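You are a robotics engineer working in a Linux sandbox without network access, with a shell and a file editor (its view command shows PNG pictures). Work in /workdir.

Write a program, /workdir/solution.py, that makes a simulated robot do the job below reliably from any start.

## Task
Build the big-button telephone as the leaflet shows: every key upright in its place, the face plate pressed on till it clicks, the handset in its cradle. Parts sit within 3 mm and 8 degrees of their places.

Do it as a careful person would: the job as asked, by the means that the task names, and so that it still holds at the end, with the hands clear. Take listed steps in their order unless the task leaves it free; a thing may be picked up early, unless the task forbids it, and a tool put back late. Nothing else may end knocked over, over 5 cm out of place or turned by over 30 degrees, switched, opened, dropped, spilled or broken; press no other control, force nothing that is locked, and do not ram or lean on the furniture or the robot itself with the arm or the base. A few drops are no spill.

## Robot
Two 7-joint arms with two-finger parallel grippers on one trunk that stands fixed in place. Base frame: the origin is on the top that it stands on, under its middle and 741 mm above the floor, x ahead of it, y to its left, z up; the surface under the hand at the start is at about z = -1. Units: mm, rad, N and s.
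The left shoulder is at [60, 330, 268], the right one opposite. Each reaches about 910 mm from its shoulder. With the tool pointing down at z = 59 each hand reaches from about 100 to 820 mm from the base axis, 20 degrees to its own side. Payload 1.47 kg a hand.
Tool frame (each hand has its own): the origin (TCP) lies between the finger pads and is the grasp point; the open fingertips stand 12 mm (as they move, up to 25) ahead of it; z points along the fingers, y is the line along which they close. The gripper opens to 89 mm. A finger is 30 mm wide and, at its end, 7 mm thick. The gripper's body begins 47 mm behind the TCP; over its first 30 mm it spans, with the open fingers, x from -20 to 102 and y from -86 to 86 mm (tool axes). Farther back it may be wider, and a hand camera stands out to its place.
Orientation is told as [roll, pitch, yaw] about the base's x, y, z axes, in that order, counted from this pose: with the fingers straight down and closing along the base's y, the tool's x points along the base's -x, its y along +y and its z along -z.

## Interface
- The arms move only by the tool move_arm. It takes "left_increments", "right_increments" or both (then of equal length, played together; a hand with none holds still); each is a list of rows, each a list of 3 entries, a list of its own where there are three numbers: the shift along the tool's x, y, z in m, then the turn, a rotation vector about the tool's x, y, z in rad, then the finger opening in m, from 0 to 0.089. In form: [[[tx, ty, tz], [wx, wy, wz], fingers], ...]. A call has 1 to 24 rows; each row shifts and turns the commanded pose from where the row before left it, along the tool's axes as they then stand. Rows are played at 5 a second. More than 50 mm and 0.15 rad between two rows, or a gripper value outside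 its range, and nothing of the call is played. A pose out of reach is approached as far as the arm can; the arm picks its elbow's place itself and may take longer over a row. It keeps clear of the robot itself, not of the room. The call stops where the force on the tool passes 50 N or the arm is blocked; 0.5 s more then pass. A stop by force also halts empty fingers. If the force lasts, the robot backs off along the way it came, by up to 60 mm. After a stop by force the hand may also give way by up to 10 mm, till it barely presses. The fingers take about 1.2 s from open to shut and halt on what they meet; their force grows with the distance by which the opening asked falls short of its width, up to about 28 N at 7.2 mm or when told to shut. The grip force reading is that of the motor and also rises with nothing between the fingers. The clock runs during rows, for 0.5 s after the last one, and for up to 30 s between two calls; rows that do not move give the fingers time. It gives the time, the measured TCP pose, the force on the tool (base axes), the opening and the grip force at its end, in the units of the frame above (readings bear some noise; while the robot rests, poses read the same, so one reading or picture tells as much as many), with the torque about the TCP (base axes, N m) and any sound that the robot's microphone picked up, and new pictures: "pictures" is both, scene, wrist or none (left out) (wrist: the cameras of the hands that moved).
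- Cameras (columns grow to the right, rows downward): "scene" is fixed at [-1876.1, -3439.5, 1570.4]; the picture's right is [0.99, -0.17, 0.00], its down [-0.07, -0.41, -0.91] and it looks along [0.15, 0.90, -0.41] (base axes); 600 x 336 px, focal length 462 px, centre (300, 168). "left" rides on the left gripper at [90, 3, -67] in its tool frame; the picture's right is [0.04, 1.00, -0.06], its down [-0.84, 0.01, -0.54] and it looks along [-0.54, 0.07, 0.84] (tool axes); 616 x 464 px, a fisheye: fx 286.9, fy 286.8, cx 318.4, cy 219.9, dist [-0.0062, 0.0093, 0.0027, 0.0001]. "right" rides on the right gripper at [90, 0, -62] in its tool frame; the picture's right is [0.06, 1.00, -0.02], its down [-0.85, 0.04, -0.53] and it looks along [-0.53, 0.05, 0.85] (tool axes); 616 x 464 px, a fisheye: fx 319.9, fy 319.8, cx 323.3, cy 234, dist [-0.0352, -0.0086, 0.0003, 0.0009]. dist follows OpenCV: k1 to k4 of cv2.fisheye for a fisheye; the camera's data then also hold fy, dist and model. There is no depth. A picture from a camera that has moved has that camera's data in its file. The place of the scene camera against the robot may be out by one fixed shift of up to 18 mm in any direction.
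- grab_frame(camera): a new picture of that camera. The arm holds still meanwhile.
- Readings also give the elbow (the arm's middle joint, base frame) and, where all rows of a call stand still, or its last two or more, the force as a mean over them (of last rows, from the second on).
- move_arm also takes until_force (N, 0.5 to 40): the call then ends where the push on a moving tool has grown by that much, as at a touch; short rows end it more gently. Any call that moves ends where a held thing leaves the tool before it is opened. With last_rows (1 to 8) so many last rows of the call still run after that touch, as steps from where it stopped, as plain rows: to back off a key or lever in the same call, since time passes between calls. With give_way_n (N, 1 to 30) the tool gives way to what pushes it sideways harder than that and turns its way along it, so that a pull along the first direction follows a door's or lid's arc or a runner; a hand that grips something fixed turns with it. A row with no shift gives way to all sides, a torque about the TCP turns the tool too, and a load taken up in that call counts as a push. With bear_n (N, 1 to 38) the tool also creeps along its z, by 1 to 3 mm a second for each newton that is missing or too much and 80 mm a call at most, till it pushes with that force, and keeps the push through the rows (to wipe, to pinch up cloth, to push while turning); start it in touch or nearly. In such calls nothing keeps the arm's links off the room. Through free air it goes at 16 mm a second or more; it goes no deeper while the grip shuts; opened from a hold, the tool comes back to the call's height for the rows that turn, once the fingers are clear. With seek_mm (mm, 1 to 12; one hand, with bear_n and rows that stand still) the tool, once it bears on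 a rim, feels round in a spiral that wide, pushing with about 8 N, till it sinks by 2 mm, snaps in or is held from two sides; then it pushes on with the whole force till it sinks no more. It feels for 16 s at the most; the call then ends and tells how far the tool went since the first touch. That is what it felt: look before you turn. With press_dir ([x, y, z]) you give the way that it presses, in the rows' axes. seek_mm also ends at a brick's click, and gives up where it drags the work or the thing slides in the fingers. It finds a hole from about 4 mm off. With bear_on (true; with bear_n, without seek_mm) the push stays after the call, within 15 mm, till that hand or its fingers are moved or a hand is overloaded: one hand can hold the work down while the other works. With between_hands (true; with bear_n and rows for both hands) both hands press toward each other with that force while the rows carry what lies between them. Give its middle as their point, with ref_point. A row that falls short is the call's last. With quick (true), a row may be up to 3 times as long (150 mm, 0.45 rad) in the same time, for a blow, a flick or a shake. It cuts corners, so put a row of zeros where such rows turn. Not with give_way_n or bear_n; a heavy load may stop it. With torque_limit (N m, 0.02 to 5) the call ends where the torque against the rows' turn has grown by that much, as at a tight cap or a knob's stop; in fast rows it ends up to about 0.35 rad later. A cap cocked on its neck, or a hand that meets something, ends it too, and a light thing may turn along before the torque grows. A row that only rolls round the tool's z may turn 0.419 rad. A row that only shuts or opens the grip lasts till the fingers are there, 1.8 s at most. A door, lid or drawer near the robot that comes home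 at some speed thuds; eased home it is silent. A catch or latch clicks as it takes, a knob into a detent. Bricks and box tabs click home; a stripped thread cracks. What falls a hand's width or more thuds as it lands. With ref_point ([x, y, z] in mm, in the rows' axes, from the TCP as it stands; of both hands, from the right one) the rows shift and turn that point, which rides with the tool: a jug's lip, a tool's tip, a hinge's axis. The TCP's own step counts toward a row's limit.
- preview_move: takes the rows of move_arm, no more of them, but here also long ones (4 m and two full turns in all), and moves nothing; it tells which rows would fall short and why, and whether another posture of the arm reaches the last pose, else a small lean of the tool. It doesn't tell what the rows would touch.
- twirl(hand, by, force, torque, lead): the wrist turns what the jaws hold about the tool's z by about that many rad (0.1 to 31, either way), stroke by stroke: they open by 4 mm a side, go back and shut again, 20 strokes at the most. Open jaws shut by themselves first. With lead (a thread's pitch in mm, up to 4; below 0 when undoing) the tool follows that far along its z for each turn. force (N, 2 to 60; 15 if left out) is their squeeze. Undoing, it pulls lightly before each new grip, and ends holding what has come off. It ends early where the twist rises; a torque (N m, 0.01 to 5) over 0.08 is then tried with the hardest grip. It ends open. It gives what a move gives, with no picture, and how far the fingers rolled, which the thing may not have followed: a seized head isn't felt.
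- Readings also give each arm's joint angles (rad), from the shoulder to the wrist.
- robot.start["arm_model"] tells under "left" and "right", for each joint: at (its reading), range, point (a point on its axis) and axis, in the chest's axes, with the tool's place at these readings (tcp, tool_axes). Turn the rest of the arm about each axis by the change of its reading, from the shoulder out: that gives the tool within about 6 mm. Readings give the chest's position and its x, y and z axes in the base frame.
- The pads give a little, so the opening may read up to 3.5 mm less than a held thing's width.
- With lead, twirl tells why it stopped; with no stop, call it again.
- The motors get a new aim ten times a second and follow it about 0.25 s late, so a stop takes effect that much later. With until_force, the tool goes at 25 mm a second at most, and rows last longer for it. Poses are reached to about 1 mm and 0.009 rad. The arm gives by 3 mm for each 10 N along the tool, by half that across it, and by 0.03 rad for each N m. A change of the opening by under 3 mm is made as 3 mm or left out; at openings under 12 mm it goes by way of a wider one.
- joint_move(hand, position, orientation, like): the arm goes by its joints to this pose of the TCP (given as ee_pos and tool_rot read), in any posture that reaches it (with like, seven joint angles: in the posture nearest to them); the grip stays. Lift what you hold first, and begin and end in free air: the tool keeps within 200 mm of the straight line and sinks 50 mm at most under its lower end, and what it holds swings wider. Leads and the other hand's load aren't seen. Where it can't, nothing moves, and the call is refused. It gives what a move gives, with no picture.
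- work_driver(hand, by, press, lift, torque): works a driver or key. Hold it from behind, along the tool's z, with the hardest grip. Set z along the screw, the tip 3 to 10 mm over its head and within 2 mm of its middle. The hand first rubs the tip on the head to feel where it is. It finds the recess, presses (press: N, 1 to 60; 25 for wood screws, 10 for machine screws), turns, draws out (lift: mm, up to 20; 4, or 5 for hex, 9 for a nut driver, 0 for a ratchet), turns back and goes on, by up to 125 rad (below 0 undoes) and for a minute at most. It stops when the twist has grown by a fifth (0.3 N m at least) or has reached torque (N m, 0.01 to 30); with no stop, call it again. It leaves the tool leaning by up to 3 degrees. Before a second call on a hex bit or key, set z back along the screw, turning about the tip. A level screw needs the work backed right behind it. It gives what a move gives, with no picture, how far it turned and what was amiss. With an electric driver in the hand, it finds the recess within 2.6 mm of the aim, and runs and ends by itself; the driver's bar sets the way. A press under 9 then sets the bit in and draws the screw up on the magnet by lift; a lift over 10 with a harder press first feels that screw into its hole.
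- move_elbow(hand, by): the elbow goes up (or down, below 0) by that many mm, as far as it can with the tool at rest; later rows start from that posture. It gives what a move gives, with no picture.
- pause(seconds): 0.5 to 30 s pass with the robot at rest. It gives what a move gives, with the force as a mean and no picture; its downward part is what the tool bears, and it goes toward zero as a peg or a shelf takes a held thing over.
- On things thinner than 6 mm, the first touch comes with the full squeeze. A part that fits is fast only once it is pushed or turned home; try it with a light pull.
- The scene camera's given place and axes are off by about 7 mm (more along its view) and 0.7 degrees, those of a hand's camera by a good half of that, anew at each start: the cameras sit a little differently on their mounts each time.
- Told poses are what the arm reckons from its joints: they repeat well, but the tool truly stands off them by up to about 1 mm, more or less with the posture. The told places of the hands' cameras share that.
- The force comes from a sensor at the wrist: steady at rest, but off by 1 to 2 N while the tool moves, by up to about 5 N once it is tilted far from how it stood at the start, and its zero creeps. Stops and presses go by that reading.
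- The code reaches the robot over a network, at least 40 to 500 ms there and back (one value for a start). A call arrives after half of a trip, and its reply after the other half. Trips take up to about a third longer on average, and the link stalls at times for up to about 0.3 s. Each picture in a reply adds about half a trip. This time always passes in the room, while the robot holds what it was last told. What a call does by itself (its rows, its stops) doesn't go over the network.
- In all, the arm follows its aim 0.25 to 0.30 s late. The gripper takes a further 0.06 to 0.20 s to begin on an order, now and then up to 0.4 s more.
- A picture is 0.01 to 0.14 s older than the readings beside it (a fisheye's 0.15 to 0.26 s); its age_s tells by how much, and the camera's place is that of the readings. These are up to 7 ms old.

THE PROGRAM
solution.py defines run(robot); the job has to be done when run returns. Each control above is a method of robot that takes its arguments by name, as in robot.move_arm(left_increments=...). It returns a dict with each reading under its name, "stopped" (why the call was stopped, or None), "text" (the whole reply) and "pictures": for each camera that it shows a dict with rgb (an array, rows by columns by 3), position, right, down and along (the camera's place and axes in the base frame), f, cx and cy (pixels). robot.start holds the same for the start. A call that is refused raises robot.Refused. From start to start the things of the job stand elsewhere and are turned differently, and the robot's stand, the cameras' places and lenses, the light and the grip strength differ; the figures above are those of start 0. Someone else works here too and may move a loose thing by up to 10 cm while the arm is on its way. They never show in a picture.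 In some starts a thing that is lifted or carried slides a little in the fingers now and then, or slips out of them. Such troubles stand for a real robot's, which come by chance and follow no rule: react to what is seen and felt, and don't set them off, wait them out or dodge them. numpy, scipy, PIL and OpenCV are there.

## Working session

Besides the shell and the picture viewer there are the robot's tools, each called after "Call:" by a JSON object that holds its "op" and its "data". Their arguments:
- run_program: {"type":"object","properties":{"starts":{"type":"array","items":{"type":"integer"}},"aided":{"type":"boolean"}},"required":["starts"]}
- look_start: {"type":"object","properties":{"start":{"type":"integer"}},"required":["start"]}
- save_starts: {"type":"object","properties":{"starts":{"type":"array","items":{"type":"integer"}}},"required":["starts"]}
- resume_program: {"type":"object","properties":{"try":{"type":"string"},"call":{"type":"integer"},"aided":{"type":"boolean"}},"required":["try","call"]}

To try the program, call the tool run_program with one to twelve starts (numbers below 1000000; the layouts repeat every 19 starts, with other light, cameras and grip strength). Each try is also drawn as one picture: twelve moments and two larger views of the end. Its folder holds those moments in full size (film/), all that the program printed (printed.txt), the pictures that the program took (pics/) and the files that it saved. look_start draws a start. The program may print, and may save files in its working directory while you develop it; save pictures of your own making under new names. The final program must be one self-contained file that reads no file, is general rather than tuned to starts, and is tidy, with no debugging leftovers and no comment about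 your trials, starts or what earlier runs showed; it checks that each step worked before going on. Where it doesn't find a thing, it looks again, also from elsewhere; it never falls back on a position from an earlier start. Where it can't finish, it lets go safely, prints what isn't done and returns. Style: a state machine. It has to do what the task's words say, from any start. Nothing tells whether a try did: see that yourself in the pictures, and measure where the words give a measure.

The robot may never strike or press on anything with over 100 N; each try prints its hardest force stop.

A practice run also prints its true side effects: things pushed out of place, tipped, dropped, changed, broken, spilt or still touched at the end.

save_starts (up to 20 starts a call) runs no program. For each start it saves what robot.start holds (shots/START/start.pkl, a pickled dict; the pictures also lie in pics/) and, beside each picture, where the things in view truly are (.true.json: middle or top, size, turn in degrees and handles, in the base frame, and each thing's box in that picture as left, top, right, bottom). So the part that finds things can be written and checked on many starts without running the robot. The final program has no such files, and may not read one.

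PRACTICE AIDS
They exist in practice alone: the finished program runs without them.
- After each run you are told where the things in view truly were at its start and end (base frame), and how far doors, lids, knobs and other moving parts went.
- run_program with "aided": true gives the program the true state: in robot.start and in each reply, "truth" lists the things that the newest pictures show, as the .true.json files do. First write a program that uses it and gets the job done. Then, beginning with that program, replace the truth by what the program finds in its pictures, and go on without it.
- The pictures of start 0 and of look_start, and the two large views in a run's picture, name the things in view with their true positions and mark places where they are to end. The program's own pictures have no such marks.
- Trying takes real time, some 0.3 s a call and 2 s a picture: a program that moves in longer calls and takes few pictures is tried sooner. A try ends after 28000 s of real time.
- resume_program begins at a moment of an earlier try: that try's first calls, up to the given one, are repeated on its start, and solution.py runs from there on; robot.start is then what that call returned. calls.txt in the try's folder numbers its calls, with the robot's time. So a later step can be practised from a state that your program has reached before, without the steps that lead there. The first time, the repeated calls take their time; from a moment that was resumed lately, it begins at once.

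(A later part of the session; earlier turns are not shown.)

```bash
cd /workdir && cat src/45_parts* src/50_bench*
```

```text
# --------------------------------------------------------------------------- the parts

class Part:
    """A loose part. Its frame lies in the middle of its underside; the sizes of each kind are for scale 1.

    SEAT is its place in the housing's frame and ENTRY the height over it at which it begins to go in.
    FACE is the height of the edges that it is searched by. TURNS leave it looking as it did. Each of
    its GRIPS gives the tool's yaw, the x and y between the fingertips, and the width between them;
    the fingertips come down to GRIP_LEVEL.
    """

    SIZE = SEAT = ENTRY = FACE = EDGES = GRIPS = GRIP_LEVEL = PRESS = None
    TURNS = (0.0, np.pi)
    RAISED = ()
    LIES_AT = RELEASE = 0.0
    HOVER = (0.0, 0.0, 22.0)
    CLICKS = False

    def __init__(self, name, scale):
        self.name, self.scale, self.size = name, scale, scale * np.array(self.SIZE)
        self.pose, self.certainty, self.seated = None, 0.0, False

    def forget(self):
        self.pose, self.certainty = None, 0.0

    def edges(self, eye):
        hidden = [Box(*corners).hides(eye, self.EDGES[:, :3], -0.3) for corners in self.RAISED]
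        return self.EDGES[~np.any(hidden, axis=0)] if hidden else self.EDGES

    def blocks(self, pose):
        x, y, z = self.SIZE
        body = (-x / 2, -y / 2, 0), (x / 2, y / 2, self.FACE if self.RAISED else z)
        return [Box(*(self.scale * np.array(corners)), pose) for corners in (body, *self.RAISED)]

    def fit(self, pose, views, leeway, reach, axes=np.eye(3), blocks=()):
        """Fits a pose, whose edges may be `reach` mm out, to the views. Gives it with the least share that fits.

        `leeway` tells how far the part may be shifted along the axes and turned about them.
        """
        models, pivot = [], pose(self.scale * self.FACE * UP)
        for view in views:
            edges = self.edges(pose.local(view.camera.p) / self.scale)
            models.append(edges[view.sees(pose(self.scale * edges[:, :3]), blocks)])
            if len(models[-1]) < 0.3 * len(edges):
                return pose, 0.0
        cameras = [view.camera for view in views]

        def arrange(unknowns):
            motion = Pose(pivot + axes @ unknowns[:3], turn(axes @ unknowns[3:])) @ Pose(-pivot)
            return motion @ pose, self.scale, cameras

        sharpness, best = max(view.pixels_per_mm(pivot) for view in views), (pose, 0.0)
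        for widest in (reach / 3, reach):
            radii = np.maximum(np.ceil(widest * sharpness * 0.65 ** np.arange(6)), 2)
            unknowns, shares = fit_edges(views, models, arrange, leeway, radii)
            if min(shares) > best[1] + 0.02:
                best = arrange(unknowns)[0], min(shares)
        return best

    def measure(self, views):
        """Where the part lies by two views. A tilt too small to be told from none is taken for none."""
        pose, share = self.fit(self.pose, views, (5, 5, 6, 0.2, 0.2, 0.1), 6.0)
        trace("free %.2f" % share, pose)  # DEV
        if pose.tilt * self.size.max() < 2.4:
            face = Pose().raised(self.scale * self.FACE)
            level = Pose(pose(face.p), spin(pose.yaw)) @ face.inverse()
            return self.fit(level, views, (5, 5, 6, 1e-5, 1e-5, 0.1), 1.0)
        return pose, share

    def search(self, view, floor):
        """Looks all over a view for this part, lying upright. Gives the likeliest pose and its certainty."""
        found, face = [(None, 0.0)], self.scale * self.FACE
        spacing, radius = max(self.size.max() / 60, 1.3), self.size.max() / 2
        yaws = np.arange(0, 2 * np.pi / len(self.TURNS), 1.5 * spacing / radius)
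        plane = Pose().raised(floor + self.LIES_AT + face)
        for pose, _ in find_outlines(view, self.edges(1e3 * UP), plane, yaws, spacing, 4, (self.scale,)):
            pose = pose.raised(-face)
            if view.sees(pose(self.scale * self.edges(1e3 * UP)[:, :3])).mean() > 0.7:
                found.append(self.fit(pose, [view], (10, 10, 1, 0.01, 0.01, 0.2), 2 + self.size[2] / 3))
        return max(found, key=lambda entry: entry[1])


class Board(Part):
    SIZE, FACE, LIES_AT = (105.9, 51.7, 10.0), 1.7, 7.0
    SEAT, ENTRY = Housing.BOARD_POCKET - 11.4 * UP, 11.4
    RAISED = [((-36.4, -16.3, 1.7), (36.4, 16.3, 10.0))]
    GRIPS, GRIP_LEVEL = [(0.0, 0.0, 0.0, 32.6)], 3.2
    EDGES = np.vstack([rectangle_edges(FACE * UP, SIZE, LESS_GREEN, 2.5),
                       rectangle_edges(10.0 * UP, (72.7, 32.7), ANY_CHANGE, 8.0),
                       circle_edges(np.array([45.2, 13.4, 9.8]), 3.8, LESS_BLUE, 10),
                       circle_edges(np.array([-45.2, -13.4, 9.8]), 3.8, LESS_BLUE, 10)])


class Speaker(Part):
    SIZE, FACE = (34.4, 34.4, 11.0), 11.0
    SEAT, ENTRY = Housing.SPEAKER_RING, 3.8
    TURNS = tuple(np.arange(12) * np.pi / 6)
    GRIPS, GRIP_LEVEL = [(yaw, 0.0, 0.0, 34.2) for yaw in TURNS[:6]], 4.5
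    PRESS = (0.0, 0.0, FACE), 18.0, (8.0, 20.0, 35.0)
    EDGES = np.vstack([circle_edges(FACE * UP, 17.2, DARKER), circle_edges(FACE * UP, 15.2, LIGHTER),
                       circle_edges(FACE * UP, 4.3, DARKER, 16)])


class Display(Part):
    SIZE, FACE = (66.9, 26.8, 17.3), 17.3
    SEAT, ENTRY = Board.SEAT + Board.FACE * UP, 8.3
    GRIPS, GRIP_LEVEL = [(0.0, x, 0.0, 26.8) for x in (0.0, -22.0, 22.0)], 9.5
    PRESS = (0.0, 0.0, FACE), 13.0, (12.0, 24.0, 35.0)
    EDGES = np.vstack([rectangle_edges(FACE * UP, SIZE, DARKER, 2.0),
                       rectangle_edges(FACE * UP, (61.6, 21.2), LESS_GREEN, 5.0)])


class Plate(Part):
    SIZE, FACE, LIES_AT = (121.4, 175.3, 16.2), 3.0, 6.0
    SEAT, ENTRY = np.array([33.7, 0.35, 0.0]), 13.0
    TURNS = (0.0,)
    RAISED = [((-43.0, 21.2, 3.0), (43.0, 34.8, 16.2))]
    GRIPS, GRIP_LEVEL = [(0.0, 0.0, 28.0, 13.6)], 4.8
    PRESS, CLICKS = ((0.0, 28.0, 16.2), 0.0, (14.0, 26.0, 38.0)), True
    EDGES = np.vstack([rectangle_edges(FACE * UP, SIZE, ANY_CHANGE),
                       rectangle_edges(np.array([0.0, 54.6, FACE]), (69.0, 28.9), LIGHTER)]
                      + [rectangle_edges(np.array([32.0 * i, 3.6 - 25.0 * j, 3.0]), (27.1, 20.4), LIGHTER, 7.0)
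                         for i in (-1, 0, 1) for j in range(4)])


class Handset(Part):
    SIZE, FACE = (46.0, 178.0, 40.0), 34.0
    SEAT, ENTRY = Housing.SPEAKER_RING - 10.0 * UP, 10.0
    GRIPS, GRIP_LEVEL = [(np.pi / 2, 0.0, y, 46.0) for y in (0.0, -20.0, 20.0)], 20.0
    HOVER = (-70.0, 0.0, 30.0)
    CORE = np.array([(x, end * y, z) for x in (-21, 21) for end in (-1, 1)
                     for y, z in ((0.5, 38.0), (73.0, 34.0), (87.0, 22.0), (86.0, 2.0))])

    def edges(self, eye):
        edges = outline_edges(self.CORE, 2.0, eye, ANY_CHANGE, 3.0)
        return edges[(edges[:, 2] > 15) | (abs(edges[:, 1]) > 46)]


LEGENDS = """\
                   |                   |        ..         |          ...      |                   |                   |
       .+++:       |      .:+++:.      |      :++++:.      |         .+++:     |    .:++:++++:     |       :::::.      |
     .:####:       |     :+#####+:     |    .+######+.     |        .+###:     |    .########+     |     .:#####+.     |
    .+#####:       |    .+##+++##+.    |    :###+:+##+     |        :####:     |    .##++++++:     |     :###++##:     |
    .##:+##:       |    :##+. .+##.    |    :##:  :##+.    |       .#####:     |    :##+           |    .+#+. .+#:     |
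    .:. +##:       |    .:+:   +##:    |    .::.  .##+.    |      .+#++##:     |    :##:           |    :##:   ..      |
        +##:       |          .+##.    |        ..:##+     |      :##::##:     |    :##+:++:.      |    :##:.::.       |
        +##:       |         .+##+.    |       :+###+.     |     .##: :##:     |    :#######+:     |    +##+####+.     |
        +##:       |        .+##+.     |       :###+:      |    .+#+. :##:     |    :###++###+.    |    +####+###+.    |
        +##:       |       .+##+:      |       .:++##+     |    :##.  :##:     |    :++:. .+##:    |    +##+..:+##.    |
        +##:       |      :+##+.       |          .+##.    |   .+#+:::+##+:.   |           +##:    |    :##:   +##:    |
        +##:       |     :+##:.        |    :::    +##:    |   :###########:   |     ..    :##:    |    :##:   +##:    |
        +##:       |    .+##:.         |   .+##:  .+##:    |   .++++++####+.   |    +#+.  .+##:    |    :##+. .+##:    |
    ..::+##:::.    |    :###+:++::.    |    :###+++##+.    |    ......+##:.    |    +##+::+##+.    |    .+##+:+##+.    |
    :#########+    |    +#########:    |    .+######+:     |          :##:     |    .+######+:     |     .+######:     |
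    .+##+##+##+    |    :+++++++++:    |      :++++:.      |          :++:     |     .:+##++.      |      .++##+:      |
      .. ......    |     ..........    |        ...        |           ..      |       ....        |        ...        |
                   |    :: .::. .::.   |   .::..::..:::.   |    .:::... ...    |    .:.......      |  .:..:.:....::.   |
                   |   .:+.:+:::::..   |   ::.::::..::.    |    ::...::::::    |     :::::.::      |  :+::+:+::::::+.  |
   .++++++++++:    |   :++::+:+:+.     |   :: ::+:..+::.   |    ::.::++++::    |     ::++:.::      |  .+::+::::::..:.  |
    .:.::.::::.    |   :::::::+:+::.   |   :+:::::..:..    |    :::+:+::+::    |   .::::::::+..    |  .:+:::::+::..:.  |
                   |   :..:.:::..::.   |   .::...:...      |    .:::.:..::.    |   .::.:..::++:    |  ..:.:...:..::.   |
                   |                   |                   |                   |                   |                   |
                   |         .         |                   |                   |                   |        .    .     |
    :+++++++++:    |      ::+++:.      |      .:+++:       |                   |      .:+++:.      |       :+.  :+.    |
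    :#########+    |     :######+:     |     :######+      |                   |     .+#####+.     |       +#. .+#.    |
    :+++++++##:    |    .###::+##+.    |    .###+++##:     |        ..         |    .+##+++##:     |      .++. .#+     |
          .+#+.    |    :##+  .+##.    |    :##+. :##+.    |        +#.        |    .##+. :##+.    |     ..#+. :#+     |
          :##:     |    :##+  .+##.    |    +##:   +##.    |      :++#++.      |    :##:  .+##.    |    :++##++###+.   |
         .##+.     |    .+#+. :##+.    |    +##:   +##:    |      :####+.      |    :##:   +##:    |    +###++###++.   |
         +##:      |     :+##+##+.     |    :##+  .+##:    |      .+###.       |    +##:   +##:    |     .+#. .++.     |
        :##+       |     .+#####+.     |    :###+:+###:    |      .#++#:       |    +##:   +##:    |     .++  .#+      |
       .+##.       |    .+#+:::##+.    |     +#####+##:    |       :..:.       |    +##:   +##:    |     :#+. :#+.     |
       :##+.       |    :##:   +##:    |      :+++:+##:    |                   |    :##:   +##:    |   .+###++###+:    |
       +##:        |    +##:   :##:    |           +##.    |                   |    :##:  .+##.    |   .+##+++##++:    |
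      .+##.        |    +##:   +##:    |    .++:  :##+.    |                   |    .##+. .##+.    |    .++. .#+..     |
      .##+.        |    :##+:.:###:    |    .###::+##:     |                   |     +##+:+##:     |    .#+  .#+       |
      :##+         |    .+#######:     |     :######+.     |                   |     .+#####+.     |    :#:  :#:       |
      :##+         |     .:+++++:.     |      :++++:.      |                   |      .++++:.      |    :+.  :+.       |
       ...         |        ...        |         .         |                   |        ...        |     .    .        |
   .:.........:.   |   .::::. ::. ..   |...:..:......:..:: |                   |        ..         |                   |
  .::::::::::::.   |    :+.+:.+:+.:.   |.::+::::+:.:::..:: |     .. ..  ..     |       .:+:        |     ..........    |
  .+:::.::+:::::   |    :: :: :::::.   |.+::::.:+: .+: .:. |   .:+++++++++:    |       .:+:.       |    :+++++++++:    |
  .:. :::::.::::   |    :+ ::.+.:+:    | :+:+:.::: .:..::. |    ::::::::::.    |        .:.        |    .:::::::::.    |
       .:     .    |    .. .::: .:.    | ::.:...... . .:::.|                   |         .         |                   |
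                   |                   |                   |                   |                   |                   |
"""


def legend_picture(number, spacing, half, yaw=0.0):
    """A key's legend on a square grid as that of plane_grid, and where on the grid the key's top is."""
    block, column = divmod(number, 6)
    lines = LEGENDS.splitlines()[23 * block:23 * block + 23][::-1]
    drawn = np.array([[" .:+#".index(mark) / 4 for mark in line[20 * column:20 * column + 19]] for line in lines])
    x, y, _ = plane_grid(Pose(R=spin(-yaw)), half, half, spacing).astype(np.float32).transpose(2, 0, 1)
    picture = cv2.remap(drawn.astype(np.float32), x / 0.75 + 9, y / 0.75 + 11, cv2.INTER_CUBIC)
    return picture, (abs(x) < 11.0) & (abs(y) < 8.0)


class Key(Part):
    SIZE, FACE = (25.9, 18.9, 13.2), 13.2
    ENTRY = Housing.STEM_HEIGHT
    TURNS = (0.0,)
    GRIPS, GRIP_LEVEL = [(0.0, 0.0, 0.0, 19.0), (np.pi / 2, 0.0, 0.0, 26.0)], 6.0
    RELEASE, PRESS = 6.0, ((0.0, 0.0, FACE), 0.0, (14.0, 30.0, 38.0))
    CORE = Box((-10.95, -7.45, 1.8), (10.95, 7.45, 11.1)).corners
    SIGNS = "123456789*0#"

    def __init__(self, number, scale):
        super().__init__(f"key {self.SIGNS[number]}", scale)
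        row, column = divmod(number, 3)
        self.number, self.SEAT = number, Housing.KEYPAD + np.r_[Housing.KEY_PITCH * (column - 1, 1.5 - row), 0]
        picture = cv2.GaussianBlur(legend_picture(number, 0.1, 9.0)[0], (0, 0), 2)
        rims = cv2.findContours(np.uint8(picture > 0.45), cv2.RETR_LIST, cv2.CHAIN_APPROX_NONE)[0]
        x, y = np.vstack(rims)[::9, 0].T
        slope_y, slope_x = np.gradient(picture)
        inward = np.column_stack([slope_x[y, x], slope_y[y, x], 0 * x])
        bold = norm(inward, axis=1) > 0.048
        inward /= norm(inward, axis=1, keepdims=True)
        self.legend = np.column_stack([0.1 * x - 9, 0.1 * y - 9, 0 * x + self.FACE, np.cross(UP, inward), inward,
                                       np.tile(LIGHTER, (len(x), 1))])[bold]

    def edges(self, eye):
        return np.vstack([outline_edges(self.CORE, 2.0, eye, LIGHTER, 1.4), self.legend])


class LegendReader:
    """Finds keys in a view and tells them apart by their legends."""

    SPACING, HALF, SHIFTS = 0.75, 13.5, 5
    YAWS = np.radians(np.arange(0, 360, 7.5))

    def __init__(self, scale):
        self.scale = scale
        drawn = [legend_picture(number, self.SPACING, self.HALF, yaw) for number in range(12) for yaw in self.YAWS]
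        self.side = len(drawn[0][0])
        self.masks = np.array([mask.ravel() for _, mask in drawn[:len(self.YAWS)]], np.float32)
        bank = np.array([cv2.GaussianBlur(picture, (0, 0), 0.7) for picture, _ in drawn]).reshape(12, *self.masks.shape)
        bank = self.masks * (bank - ((bank * self.masks).sum(2) / self.masks.sum(1))[..., None])
        self.bank = bank / norm(bank, axis=2, keepdims=True)

    def read(self, view, top):
        """Reads a key's top that lies near the origin of the frame `top`. Gives (certainty, number, pose)."""
        spacing = self.SPACING * self.scale
        half = spacing * (self.side // 2 + self.SHIFTS)
        grey = view.colours(plane_grid(top, half, half, spacing)).min(2)
        patches = np.lib.stride_tricks.sliding_window_view(grey - grey.mean(), (self.side, self.side))
        patches = patches.reshape(-1, self.side ** 2).T
        spread = self.masks @ patches ** 2 - (self.masks @ patches) ** 2 / self.masks.sum(1)[:, None]
        scores = self.bank @ patches / np.sqrt(np.maximum(spread, 0) + 1000)
        number, yaw, shift = np.unravel_index(scores.argmax(), scores.shape)
        y, x = np.array(divmod(shift, 2 * self.SHIFTS + 1)) - self.SHIFTS
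        pose = top @ Pose((spacing * x, spacing * y, -self.scale * Key.FACE), spin(self.YAWS[yaw]))
        return float(scores.max()), int(number), pose

    def search(self, view, floor):
        """Reads everything in a view that looks like light print on a dark key."""
        grid = view.grid_on(Pose().raised(floor + self.scale * Key.FACE), self.scale)
        grey = np.maximum(view.colours(grid), 0).mean(2)
        disc = lambda size: cv2.getStructuringElement(cv2.MORPH_ELLIPSE, (size, size))
        ground = cv2.morphologyEx(grey, cv2.MORPH_OPEN, disc(9))
        likeness = cv2.GaussianBlur(grey - ground, (0, 0), 3.5) / (cv2.dilate(ground, disc(11)) + 10) * view.sees(grid)
        return [self.read(view, Pose(grid[cell])) for cell in peaks_of(likeness, 30, 12) if likeness[cell] > 0.12]


# --------------------------------------------------------------------------- the work place

class Leaflet:
    """The leaflet on its easel behind the housing, which the hands have to keep clear of."""

    SIZE, SLOPE = (412.0, 297.0), turn((np.radians(59), 0.0, 0.0))
    EDGES = rectangle_edges(np.zeros(3), SIZE, ANY_CHANGE)
    LINES = np.vstack([rectangle_edges(np.array([0.0, -14.5, 0.0]), size, ANY_CHANGE)
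                       for size in ((133.0, 257.0), (398.0, 85.5))])

    @classmethod
    def find(cls, view, housing):
        """Gives the room that it takes up; all of the room behind the housing if it does not show."""
        plane = housing.pose @ Pose((0.0, 290.0, 100.0), cls.SLOPE)
        (rough, scale), = find_outlines(view, np.vstack([cls.EDGES, cls.LINES]), plane, np.radians(np.arange(-6, 7)),
                                        3.0, 1, np.arange(0.9, 1.11, 0.025))
        rough = Pose(rough.p, plane.R)

        def arrange(unknowns):
            return rough.moved(unknowns[:3], unknowns[3] * UP), scale + unknowns[4], [view.camera]

        edges = cls.EDGES[view.sees(rough(scale * cls.EDGES[:, :3]))]
        unknowns, (share,) = fit_edges([view], [edges], arrange, (8, 8, 8, 0.1, 0.02), (12, 8, 5, 3, 2))
        pose, scale, _ = arrange(unknowns)
        eye, foot = view.camera.p, pose((0.0, -scale * cls.SIZE[1] / 2, 0.0))
        stretch = (housing.floor - 6 - eye[2]) / (foot[2] - eye[2])
        pose, (x, y) = Pose(eye + stretch * (pose.p - eye), pose.R), stretch * scale * np.array(cls.SIZE) / 2 + 3
        trace("leaflet %.2f" % share, pose((0, -y + 3, 0)), "%.1f" % np.degrees(pose.yaw), round(2 * x - 6))  # DEV
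        if share < 0.4:
            return Box((-900, -200, -200), (900, 160, 10), plane)
        return Box((-x, -y, -200), (x, y, 2), pose)


class Bench:
    """What is known of the housing, the parts and the things round them."""

    def __init__(self, arms):
        self.fixtures = [Post((0, 0), 62, -30, 100), Post((0, 0), 25, 100, 900)]
        for arm in arms:
            self.fixtures += [Post(arm.shoulder, 55, 0, 330), Post(arm.shoulder, 65, 0, 20),
                              Box((-76, -76, -30), (76, 76, 2), Pose(arm.shoulder).at_height(0))]
        self.housing = self.reader = None
        self.parts, self.keys = [], []

    def lay_out(self):
        """Makes the parts, in the leaflet's order, at the housing's scale."""
        scale = self.housing.scale
        self.reader = LegendReader(scale)
        self.keys = [Key(number, scale) for number in range(12)]
        self.parts = [Board("circuit board", scale), Speaker("speaker", scale), Display("display", scale), *self.keys,
                      Plate("face plate", scale), Handset("handset", scale)]

    def seat(self, part):
        return self.housing.spot(part.SEAT)

    def is_started(self, part):
        """Tells whether a part has begun to go into its seat."""
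        pose = self.seat(part).inverse() @ part.pose
        turned = min(abs(wrap(pose.yaw - yaw)) for yaw in part.TURNS)
        return norm(pose.p[:2]) < 3 and pose.p[2] < part.ENTRY - 1.5 and turned < 0.3 and pose.tilt < 0.2

    def seated_blocks(self, but=None):
        return [block for part in self.parts if part.seated and part is not but for block in part.blocks(self.seat(part))]

    def low_obstacles(self, but):
        """The housing with its brackets and all parts but one."""
        x, y, z = self.housing.scale * Housing.SIZE * (0.5, 0.5, 1)
        loose = [part for part in self.parts if part.pose and not part.seated and part is not but]
        return ([Box((-x, -y, -z), (x, y, 0), self.housing.pose), Box((-x - 9, -y - 9, -z), (x + 9, y + 9, 8 - z), self.housing.pose)]
                + self.seated_blocks(but) + [block for part in loose for block in part.blocks(part.pose)])

    def notice_keys(self, view, floor):
        """Notes where the loose keys lie that can be read in a view."""
        for certainty, number, pose in sorted(self.reader.search(view, floor), key=lambda reading: reading[0]):
            key = self.keys[number]
            if certainty > max(0.84, key.certainty - 0.04) and not key.seated:
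                pose, share = key.fit(pose, [view], (3, 3, 1, 0.03, 0.03, 0.2), 2.0)
                if share > 0.7:
                    self.note(key, pose, certainty)

    def notice(self, view, parts, floor):
        """Searches a view for these parts, lying at about the height `floor`."""
        if any(part in self.keys for part in parts):
            self.notice_keys(view, floor)
        for part in parts:
            if part not in self.keys:
                pose, certainty = part.search(view, floor)
                if certainty > 0.8:
                    self.note(part, pose, certainty)

    def note(self, part, pose, certainty):
        for other in self.parts:
            if other is not part and other.pose and norm((other.pose.p - pose.p)[:2]) < 10:
                other.forget()
        trace("note", part.name, pose, "%.2f" % certainty) if not part.pose or norm(part.pose.p - pose.p) > 6 else None  # DEV
        part.pose, part.certainty = pose, certainty
```

```bash
cd /workdir && cat src/60_pilot* src/70_machine*
```

```text
# --------------------------------------------------------------------------- planning

CRUISE_HEIGHT = 52.0
HUBS = [(), ((290.0, 0.0),), ((330.0, 170.0),), ((330.0, -170.0),), ((200.0, 110.0),), ((200.0, -110.0),)]


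@functools.lru_cache(maxsize=None)
def hand_points(opening):
    """Points all over the hand, in the tool's frame."""
    return np.vstack([block.surface(5.0) for block in finger_blocks(opening)]
                     + [block.surface(18.0) for block in hand_blocks(opening)])


def tool_axes(yaw, lean=0.0):
    """Fingers down, leaning about the line along which they close; above zero this lifts the camera."""
    return spin(yaw) @ turn((0.0, lean, 0.0)) @ FINGERS_DOWN


class Grasp:
    """A way to hold a part: `held` is the part's pose in the tool's frame."""

    def __init__(self, arm, part, held, width, opening):
        self.arm, self.part, self.held, self.width, self.opening = arm, part, held, width, opening

    def tool_for(self, pose):
        """Where the tool is when the part has this pose."""
        return pose @ self.held.inverse()

    @property
    def lean(self):
        return np.pi - self.held.tilt

    def close_on(self, pose):
        """The fingers, closing on a part that lay at this pose, have centred it and turned it square to them."""
        change = self.arm.pose.inverse() @ pose @ self.held.inverse()
        pads = (tip_length(self.width) - 4) * UP
        pitch = turn(turn_vector(change.R) * (0, 1, 0))
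        self.held = Pose(change(pads) * (1, 0, 1), pitch) @ Pose(-pads) @ self.held

    def points(self):
        return np.vstack([hand_points(round(self.width))] + [block.surface(18.0) for block in self.part.blocks(self.held)])


class Planner:
    """Chooses ways and grasps that the arms can follow and that keep clear of what is on the bench."""

    LEANS = (0.0, 0.18, -0.18, 0.35, -0.35, 0.5, -0.5, 0.7)

    def __init__(self, bench):
        self.bench = bench

    def aloft(self, pose, points):
        """The pose, raised until the points pass over all that lies on the table."""
        floor = self.bench.housing.floor if self.bench.housing else 0.0
        return pose.raised(max(0.0, floor + CRUISE_HEIGHT - pose(points)[:, 2].min()))

    def is_free(self, arm, pose, points, margin=6.0):
        return arm.reach_margin(pose) > 0 and clearance(pose(points), self.bench.fixtures) > margin

    def sweep(self, arm, start, end, hubs):
        """Poses from start to end by way of the hubs, with the last joint turning evenly."""
        corners = np.array([start.p, *[(x, y, (start.p[2] + end.p[2]) / 2) for x, y in hubs], end.p])
        lengths = np.r_[0, np.cumsum(norm(np.diff(corners, axis=0), axis=1) + 1e-6)]
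        (lean, yaw), (last_lean, _) = lean_and_yaw(start.R @ FINGERS_DOWN), lean_and_yaw(end.R @ FINGERS_DOWN)
        twist = arm.twist_after(arm.twist_now(), end) - arm.twist_now()

        def pose_at(share):
            place = [np.interp(share * lengths[-1], lengths, values) for values in corners.T]
            leaning = turn(lean + share * (last_lean - lean))
            swing = wrap(arm.heading(Pose(place, leaning @ FINGERS_DOWN)) - arm.heading(start))
            return Pose(place, leaning @ tool_axes(yaw + swing + share * twist))

        shares = np.linspace(0, 1, 25)
        fine = [pose_at(share) for share in shares]
        rows = np.r_[0, np.cumsum([max(norm(b.p - a.p) / 40, norm(turn_vector(b.R @ a.R.T)) / 0.135, 1e-6)
                                   for a, b in zip(fine, fine[1:])])]
        return [pose_at(share) for share in np.interp(np.linspace(0, rows[-1], int(rows[-1]) + 2), rows, shares)]

    def route(self, arm, target, points):
        """The poses of a way to the target for a tool with these points, or None."""
        start, end = self.aloft(arm.aim, points), self.aloft(target, points)
        margin = min(6.0, *(clearance(pose(points), self.bench.fixtures) - 1 for pose in (start, end)))
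        previews = 0
        for extra, hubs in itertools.product((0.0, 70.0, 220.0), HUBS):
            way = [self.aloft(pose.raised(-extra), points).raised(extra) for pose in self.sweep(arm, start, end, hubs)]
            if all(self.is_free(arm, pose, points, margin) for pose in way[1:]):
                poses = arm.line(*way, target, step=45.0)
                if arm.can_follow(poses):
                    return poses
                previews += 1
                if previews == 3:
                    break
        return None

    def placings(self, grasp, twist):
        """The part's poses in its seat that the arm can give it, the one with the least turning first."""
        arm, found = grasp.arm, []
        for yaw in grasp.part.TURNS:
            tool = grasp.tool_for(self.bench.seat(grasp.part) @ Pose(R=spin(yaw)))
            if abs(arm.twist(tool)) < EASY_TWIST and self.is_free(arm, tool, hand_points(round(grasp.width))):
                found.append((abs(arm.twist(tool) - twist), yaw))
        return sorted(found)

    def grasps(self, part, arms, busy_arm):
        """The ways to take a part from where it lies, the best first."""
        pose, found = part.pose, []
        ground = min(block.corners[:, 2].min() for block in part.blocks(pose))
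        near = [block for block in self.bench.low_obstacles(part) if block.distance(pose.p) < 170]
        near.append(Box((-300, -300, -50), (300, 300, -1), Pose(pose.p).at_height(ground)))
        for (yaw, x, y, width), flip, lean in itertools.product(part.GRIPS, (0.0, np.pi), self.LEANS):
            width *= part.scale
            knuckle = part.scale * np.array([x, y, part.GRIP_LEVEL]) + 15 * (np.cos(lean) + abs(np.sin(lean))) * UP
            held = (Pose(knuckle, tool_axes(yaw + flip, lean)) @ Pose((0, 0, 15 - tip_length(width)))).inverse()
            tool = pose @ held.inverse()
            able = [arm for arm in arms if arm.reach_margin(tool) > 0 and abs(arm.twist(tool)) < EASY_TWIST]
            if not able:
                continue
            room, opening = max((min(clearance(tool(hand_points(round(width + gap))), near), 0.2 * gap), round(width + gap))
                                for gap in (16, 11, 7))
            points = tool(hand_points(opening))
            if room < -3 or clearance(points, self.bench.fixtures) < 4:
                continue
            far_out = max(0, abs(points[:, 1]).max() - 520, points[:, 0].max() - 700)
            cost = 2 * (3.2 - room) + 15 * (room < 0.5) + 12 * abs(lean) + far_out / 10
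            cost += norm(np.subtract((x, y), part.GRIPS[0][1:3])) / 5
            for arm in able:
                grasp, twist = Grasp(arm, part, held, width, opening), arm.twist(tool)
                placings = self.placings(grasp, twist)
                turning = abs(twist - arm.twist_now()) + (placings[0][0] if placings else 20) + 4 * max(0, abs(twist) - 2.6)
                strain = max(0, 25 - arm.reach_margin(tool)) / 8
                found.append((cost + 0.4 * turning + strain + 1.5 * (arm is not busy_arm), grasp))
        return [grasp for _, grasp in sorted(found, key=lambda entry: entry[0])]

    def viewpoints(self, grasp):
        """Poses like that of a grasp, from which the camera looks down on the part."""
        part, arm = grasp.part, grasp.arm
        tool = grasp.tool_for(part.pose)
        offset = (tool @ arm.camera_in_tool).p - part.pose.p
        length = abs(grasp.held.R[0]) @ part.size
        for share in (max(0.0, 0.85 - length / 180), 0.3, 0.0):
            pose = tool.moved(np.r_[-share * offset[:2], 115 + part.size[2] + part.size.max() / 4 - offset[2]])
            pose = self.aloft(pose, hand_points(grasp.opening))
            if self.is_free(arm, pose, hand_points(grasp.opening)):
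                yield pose

    def resting_places(self, grasp):
        """Poses on free spots of the mat in which the held part could be put down, the handiest first."""
        arm, part, housing, found = grasp.arm, grasp.part, self.bench.housing, []
        obstacles, radius = self.bench.low_obstacles(part) + self.bench.fixtures, norm(part.size[:2]) / 2
        for x, y in itertools.product(np.arange(-330.0, 400.0, 25.0), np.arange(-105.0, 170.0, 25.0)):
            spot = housing.spot((x, y, -Housing.SIZE[2]))
            room = min(clearance(spot.p + 6 * UP, obstacles), 20 - housing.mat.distance(spot.p)) - radius
            if room < -0.4 * radius:
                continue
            for yaw in np.arange(8) * np.pi / 4:
                pose = spot @ Pose(R=spin(yaw))
                tool = grasp.tool_for(pose)
                if arm.reach_margin(tool) > 15 and abs(arm.twist(tool)) < 2.6 and norm((spot.p - arm.shoulder)[:2]) > 270:
                    cost = norm(tool.p - arm.aim.p) / 100 + abs(arm.twist(tool) - arm.twist_now()) - min(room, 30) / 6
                    found.append((cost, pose))
        for _, pose in sorted(found, key=lambda entry: entry[0]):
            if clearance(grasp.tool_for(pose)(grasp.points()), obstacles) > 8:
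                yield pose


# --------------------------------------------------------------------------- the state machine

class State(enum.Enum):
    SURVEY = "survey"
    CHOOSE = "choose"
    SEARCH = "search"
    INSPECT = "inspect"
    PICK = "pick"
    ALIGN = "align"
    INSERT = "insert"
    PRESS = "press"
    CHECK = "check"
    SET_ASIDE = "set_aside"
    WITHDRAW = "withdraw"
    DONE = "done"


class Builder:
    """Each state is a method that does one step and gives the state that follows."""

    MOST_SETBACKS = 10
    LOOKOUTS = [(270, -90), (430, -60), (430, -310), (260, -320), (120, -150), (120, 130), (430, 180), (270, 400),
                (430, 430), (20, -170), (20, 170), (200, -480)]

    def __init__(self, robot):
        self.robot = robot
        self.arms = [Arm(robot, "left"), Arm(robot, "right")]
        self.bench = Bench(self.arms)
        self.planner = Planner(self.bench)
        self.arm = self.arms[1]
        self.part = self.grasp = self.close_up = self.target = self.last_seen = None
        self.holding = False
        self.setbacks = collections.Counter()
        self.visits = collections.Counter()

    def run(self, state=State.SURVEY):
        while state is not State.DONE:
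            state = trace_state(self, state)  # DEV
            if state is State.DONE: break  # DEV
            try:
                state = getattr(self, state.value)()
            except (Setback, self.robot.Refused) as setback:
                state = self.recover(state, setback)

    def recover(self, state, setback):
        print(f"{self.part.name if self.part else 'housing'}, {state.value}: {setback}")
        self.setbacks[self.part] += 1
        self.holding = self.holding and self.arm.width > self.grasp.width - 4
        if state is State.WITHDRAW:
            return State.DONE
        if self.setbacks[self.part] > self.MOST_SETBACKS + self.holding:
            return State.WITHDRAW
        if self.holding:
            return State.SET_ASIDE
        return State.SURVEY if self.part is None else State.INSPECT

    # ----- moves that the states share

    def travel(self, *targets, **options):
        """Takes the working hand to the first of the targets that there is a way to."""
        points = self.grasp.points() if self.holding else hand_points(round(max(self.arm.opening, options.get("opening", 0))))
        for target in targets:
            poses = self.planner.route(self.arm, target, points)
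            if poses:
                self.follow(poses, **options)
                return True
        return False

    def follow(self, poses, **options):
        """Plays poses that lie in free air."""
        stopped = self.arm.play(poses, **options)
        if self.holding:
            self.last_seen = self.arm.pose(self.grasp.held.p)
        if stopped:
            raise Setback(stopped)
        self.arm.trust_readings()

    def park(self):
        arm = self.arm
        if not self.travel(*(Pose((x, 460 * arm.outward, 330), tool_axes(0.8 * arm.outward)) for x in (330, 380))):
            raise Setback("no way to park the hand")
        arm.raise_elbow()

    def use(self, arm):
        if arm is not self.arm:
            self.park()
            self.arm = arm

    def look_from(self, eye, *attitudes):
        """A view with the camera at `eye`, in the first (yaw, lean) that the working arm can take up, or None."""
        poses = [Pose(eye, tool_axes(*attitude)) @ Pose(-self.arm.camera_in_tool.p) for attitude in attitudes]
        poses = [pose for pose in poses if self.planner.is_free(self.arm, pose, hand_points(WIDE_OPEN), 12.0)]
        return self.arm.look() if self.travel(*poses[:3], opening=WIDE_OPEN, picture=True) else None

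    def look_down_at(self, spot, height):
        """A view from above a spot, with either hand, or None."""
        for arm in sorted(self.arms, key=lambda arm: -arm.outward * spot[1] - 150 * (arm is self.arm)):
            self.use(arm)
            heading = np.arctan2(spot[1] - arm.shoulder[1], spot[0] - arm.shoulder[0])
            attitudes = [(heading + arm.outward * aside, lean) for lean in (0.35, 0.55) for aside in (0.5, 1.1, 1.8, 2.8, -0.8)]
            view = self.look_from((spot[0], spot[1], self.bench.housing.floor + height), *attitudes)
            if view:
                return view
        return None

    def refit_housing(self, view):
        """The housing has some play in its brackets, and each posture of an arm sees it a little differently."""
        blocks = self.bench.seated_blocks() + (self.part.blocks(view.tool @ self.grasp.held) if self.holding else [])
        before = self.bench.housing.pose  # DEV
        share = self.bench.housing.refit([view], (2, 2, 0.5, 0.02, 1e-5), (8, 4, 2, 2), blocks=blocks, least_share=0.5)
        trace("refit %.2f" % share, self.bench.housing.pose, self.bench.housing.pose.p - before.p)  # DEV
        return share >= 0.5

    def feel_deck(self):
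        """Touches the housing's deck, and makes the heights that the camera tells agree with those of the fingertips."""
        arm, housing = self.arm, self.bench.housing
        spot = housing.spot(Housing.BARE_SPOT).raised(tip_length(0.0))
        poses = [spot @ Pose(R=tool_axes(yaw)) for yaw in (np.pi / 2, -np.pi / 2)]
        poses.sort(key=lambda pose: abs(arm.twist(pose)))
        if not self.travel(*(pose.raised(14) for pose in poses), opening=0.0, settle=3):
            raise Setback("no way to the housing's deck")
        arm.go(arm.aim.raised(-24), step=3.0, until_force=3.0)
        arm.play([], settle=2, bear_n=5.0)
        error = (arm.pose.p[2] - spot.p[2]) * UP
        trace("deck felt", error[2])  # DEV
        self.follow(arm.line(arm.aim.raised(15)))
        if norm(error) > 4:
            raise Setback("the deck is not felt where it was seen")
        housing.pose = housing.pose.moved(error)
        arm.mount_error = arm.mount_error.moved(error @ (arm.pose @ arm.camera_in_tool).R)

    # ----- states

    def survey(self):
        """Finds the housing and the leaflet, learns how each camera sits, and notes the parts in view."""
        bench, overviews, scales = self.bench, [], []
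        for arm in self.arms:
            self.use(arm)
            side, shift = arm.outward, 40 * spin(2.4 * self.setbacks[None])[0] * min(self.setbacks[None], 2)
            view = self.look_from(np.array([290.0, 40 + 150 * side, 400.0]) + shift, (0.2 * side, 0.25))
            housing = view and Housing.find(view)
            if not housing:
                raise Setback("the housing does not show")
            bench.housing, views = housing, [view]
            for yaw, lean, back, height in ((0.0, 0.5, 0, 150), (1.4 * side, -0.2, 110, 130), (2.8 * side, 0.15, 60, 140)):
                views.append(self.look_from(housing.pose.p + spin(yaw) @ (-back, 0, height), (yaw, lean), (yaw + 0.3 * side, lean)))
            share = housing.refit(list(filter(None, views)), (10, 10, 10, 0.05, 0.05), (30, 20, 12, 8, 4, 2, 2), (4, 0.01), least_share=0.55)
            trace("CAL %.2f" % share, housing.pose, "%.4f" % housing.scale, arm.mount_error.p, turn_vector(arm.mount_error.R) * 100)  # DEV
            if share < 0.55 or not all(views):
                raise Setback("the views of the housing do not agree")
            self.feel_deck()
            overviews.append(view)
            scales.append(housing.scale)
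        view = self.look_from(housing.pose((0, 10, 320)), (housing.pose.yaw + np.pi / 2, -0.45), (housing.pose.yaw + 1.3, -0.45))
        if not view:
            raise Setback("no view of the leaflet")
        bench.fixtures.append(Leaflet.find(view, housing))
        housing.scale = np.mean(scales)
        bench.lay_out()
        for view in overviews[::-1]:
            bench.notice(view, [part for part in bench.parts if not part.pose and part not in bench.keys], housing.floor)
        return State.CHOOSE

    def choose(self):
        for arm in self.arms:
            arm.clicked = False
        self.part = next((part for part in self.bench.parts if not part.seated), None)
        self.last_seen = None
        return State.INSPECT if self.part else State.WITHDRAW

    def search(self):
        """Looks for the part where it was last seen, then from the lookouts all over the table."""
        bench, part = self.bench, self.part
        spots = sorted(self.LOOKOUTS, key=lambda spot: self.visits[spot])
        if self.last_seen is not None:
            spots = [tuple(self.last_seen[:2])] + sorted(spots, key=lambda spot: norm(self.last_seen[:2] - spot))
        for spot in spots:
            view = self.look_down_at(spot + 30 * spin(2.4 * self.visits[spot])[0, :2], 225)
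            self.visits[spot] += 1
            if view:
                bench.notice(view, [other for other in bench.parts if not other.pose and not other.seated], bench.housing.floor)
                if part.pose:
                    return State.INSPECT
        self.setbacks[part] += 3
        raise Setback("not found")

    def inspect(self):
        """Looks at the part from close by, with the hand turned as it will take it."""
        part, bench = self.part, self.bench
        if not part.pose:
            return State.SEARCH
        self.last_seen = part.pose.p
        for grasp in self.planner.grasps(part, self.arms, self.arm)[:8]:
            self.use(grasp.arm)
            if self.travel(*self.planner.viewpoints(grasp), opening=grasp.opening, picture=True):
                break
        else:
            part.forget()
            raise Setback("out of reach")
        self.close_up, expected = self.arm.look(), part.pose
        part.forget()
        bench.notice_keys(self.close_up, expected.p[2] if part in bench.keys else bench.housing.floor)
        if part not in bench.keys:
            pose, share = part.fit(expected, [self.close_up], (6, 6, 4, 0.08, 0.08, 0.1), 7.0)
            trace("inspect %.2f" % share, pose)  # DEV
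            if share > 0.7:
                bench.note(part, pose, share)
        if not part.pose:
            raise Setback("not where it was")
        if part.PRESS and bench.is_started(part):
            return State.PRESS
        return State.PICK if norm(part.pose.p - expected.p) < 30 else State.INSPECT

    def pick(self):
        """Measures the part once more from just above it, and takes it."""
        part, arm = self.part, self.arm
        for grasp in self.planner.grasps(part, [arm], arm)[:6]:
            tool = grasp.tool_for(part.pose)
            above = tool.raised(part.size[2] - part.GRIP_LEVEL + 14)
            way = self.planner.route(arm, above, hand_points(grasp.opening))
            if way and arm.can_follow(way + [tool]):
                break
        else:
            raise Setback("no way to take it")
        self.follow(way, opening=grasp.opening, picture=True)
        pose, share = part.measure([self.close_up, arm.look()])
        trace("pick %.2f" % share, pose, "lean %.2f open %d" % (grasp.lean, grasp.opening), trace_error(part, pose))  # DEV
        if share < 0.55:
            raise Setback("it has moved")
        part.pose, self.grasp, tool = pose, grasp, grasp.tool_for(pose)
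        self.follow(arm.line(tool.at_height(max(arm.aim.p[2], tool.p[2] + 12))))
        if arm.go(tool, step=8.0, until_force=5.0):
            if arm.pose.p[2] - tool.p[2] > part.size[2] - part.GRIP_LEVEL - 3.5:
                raise Setback("the fingers met something")
            arm.go(arm.aim.raised(1.5))
        arm.grip(0.0)
        if abs(arm.width - grasp.width + 0.5) > 3.0:
            arm.grip(grasp.opening)
            raise Setback("the fingers did not close on it as they should")
        grasp.close_on(pose)
        self.holding = True
        self.follow(arm.line(arm.aim.raised(14), step=7.0))
        return State.ALIGN if grasp.lean < 0.25 else State.SET_ASIDE

    def measure_hold(self, view):
        """Sees how the part sits between the fingers now."""
        grasp = self.grasp
        pose, share = self.part.fit(view.tool @ grasp.held, [view], (0.4, 0.3, 2, 0.01, 0.05, 0.01), 6.0, view.tool.R)
        held = view.tool.inverse() @ pose
        trace("hold %.2f" % share, "d", held.p - grasp.held.p, "deg", np.degrees(turn_vector(held.R @ grasp.held.R.T)), trace_error(self.part, pose))  # DEV
        if share < 0.5:
            raise Setback("it does not sit in the fingers as it did")
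        grasp.held = held

    def align(self):
        """Carries the part over its seat and measures it against the housing there."""
        part, arm, grasp = self.part, self.arm, self.grasp
        for _, yaw in self.planner.placings(grasp, arm.twist_now()):
            above = self.bench.housing.spot(part.SEAT * (1, 1, 0) + part.HOVER) @ Pose(R=spin(yaw))
            if self.travel(grasp.tool_for(above), picture=True):
                break
        else:
            raise Setback("held so, it cannot be brought to its seat")
        view = arm.look()
        self.measure_hold(view)
        self.refit_housing(view)
        self.target = grasp.tool_for(self.bench.seat(part) @ Pose(R=spin(yaw)))
        return State.INSERT

    def insert(self):
        """Lowers the part into its seat as far as the fingers have room, and lets go."""
        part, arm, grasp, target = self.part, self.arm, self.grasp, self.target
        entry, fingers = part.scale * part.ENTRY, hand_points(round(grasp.width))
        neighbours = self.bench.seated_blocks() if part in self.bench.keys else []
        rest = next(height for height in np.arange(part.RELEASE, 30, 0.25) if clearance(target.raised(height)(fingers), neighbours) > 0)
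        if entry - rest < 2.0:
            raise Setback("held too deep to go in beside its neighbours")

        def height():
            return arm.pose.p[2] - target.p[2]

        self.follow(arm.line(target.at_height(arm.aim.p[2]), target.raised(entry + 4), step=12.0), settle=1)
        for _ in range(2):
            if arm.correction(target):
                self.follow([arm.correction(target)], settle=1)
        trace("over", (arm.pose @ grasp.held).p - (target @ grasp.held).p, np.degrees(turn_vector(arm.pose.R @ target.R.T)), "entry %.1f rest %.1f" % (entry, rest))  # DEV
        bottom = target.p[2] + (rest or -4.0)
        arm.go(arm.aim.at_height(bottom), step=3.0, until_force=5.0)
        trace("height %.1f" % height(), arm.force)  # DEV
        if height() > max(entry - 2.0, rest + 1.0):
            arm.play([], settle=2, bear_n=6.0, seek_mm=3.0, press_dir=(-UP @ arm.aim.R).tolist())
            trace("height after seek %.1f" % height(), arm.force, arm.pose.p - target.p)  # DEV
        if height() > max(entry - 2.0, rest + 1.0):
            arm.go(arm.aim.raised(12), step=6.0)
            raise Setback("it does not go in")
        if not part.PRESS and height() > 2.5:
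            arm.play([], settle=4, bear_n=12.0, give_way_n=1.0)
            trace("height after push %.1f" % height(), arm.force)  # DEV
        self.let_go()
        return State.PRESS if part.PRESS else State.CHECK

    def let_go(self):
        arm = self.arm
        arm.grip(self.grasp.width + 4)
        self.holding, self.part.pose = False, arm.pose @ self.grasp.held
        self.follow(arm.line(arm.aim.raised(self.part.size[2] - self.part.GRIP_LEVEL + 5), step=8.0))

    def press(self):
        """Pushes the part home with the fingertips, giving way sideways so that it stays straight."""
        part, arm = self.part, self.arm
        spot, opening, forces = part.PRESS
        top = self.bench.seat(part) @ Pose(part.scale * np.array(spot) + tip_length(opening) * UP)
        homes = [top @ Pose(R=tool_axes(grip[0] + flip)) for grip in part.GRIPS for flip in (0.0, np.pi)]
        home = min(homes, key=lambda pose: abs(arm.twist(pose) - arm.twist_now()))
        above = home.raised(part.scale * part.ENTRY + 4)
        if norm(arm.aim.p[:2] - home.p[:2]) < 8 and norm(turn_vector(arm.aim.R @ home.R.T)) < 0.3:
            self.follow(arm.line(above), opening=opening, settle=3)
        elif not self.travel(above, opening=opening, settle=3):
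            raise Setback("no way to press it")
        arm.go(home.raised(-6), step=4.0, until_force=3.0)
        heights = [arm.pose.p[2] - home.p[2]]
        for force in forces:
            if heights[-1] < -4:
                break
            arm.play([], settle=5, bear_n=force, give_way_n=1.0)
            heights.append(arm.pose.p[2] - home.p[2])
            at_rest = heights[-1] < 1.0 and heights[-2] - heights[-1] < 0.8
            if heights[-1] > part.ENTRY - 1.5 or (arm.clicked if part.CLICKS else at_rest):
                break
        trace("press", np.round(heights, 1), arm.force, arm.clicked)  # DEV
        self.follow(arm.line(arm.aim.raised(15)))
        if abs(heights[-1]) > 1.8:
            raise Setback("it is not home")
        return State.CHECK

    def check(self):
        """Sees whether the part sits in its place."""
        part, arm = self.part, self.arm
        self.follow(arm.line(arm.aim.at_height(self.bench.housing.pose.p[2] + 75)), opening=60.0, picture=True)
        view = arm.look()
        part.seated = True
        self.refit_housing(view)
        seat = self.bench.seat(part)
        pose, share = part.fit(seat, [view], (1, 1, 0.3, 0.01, 0.01, 0.05), 3.0, blocks=self.bench.seated_blocks(part))
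        trace("check %.2f" % share, seat.inverse() @ pose, trace_error(part, seat))  # DEV
        return State.CHOOSE

    def set_aside(self):
        """Puts the part down on a free spot of the mat, to take it anew."""
        arm, grasp = self.arm, self.grasp
        for pose in itertools.islice(self.planner.resting_places(grasp), 6):
            if self.travel(grasp.tool_for(pose.raised(22))):
                arm.go(grasp.tool_for(pose.raised(-12)), step=4.0, until_force=3.0)
                self.let_go()
                return State.INSPECT
        raise Setback("no free spot to put it down")

    def withdraw(self):
        for part in self.bench.parts:
            if not part.seated:
                print(f"Not done: the {part.name} is not in its place.")
        self.park()
        return State.DONE


def run(robot):
    Builder(robot).run()
```

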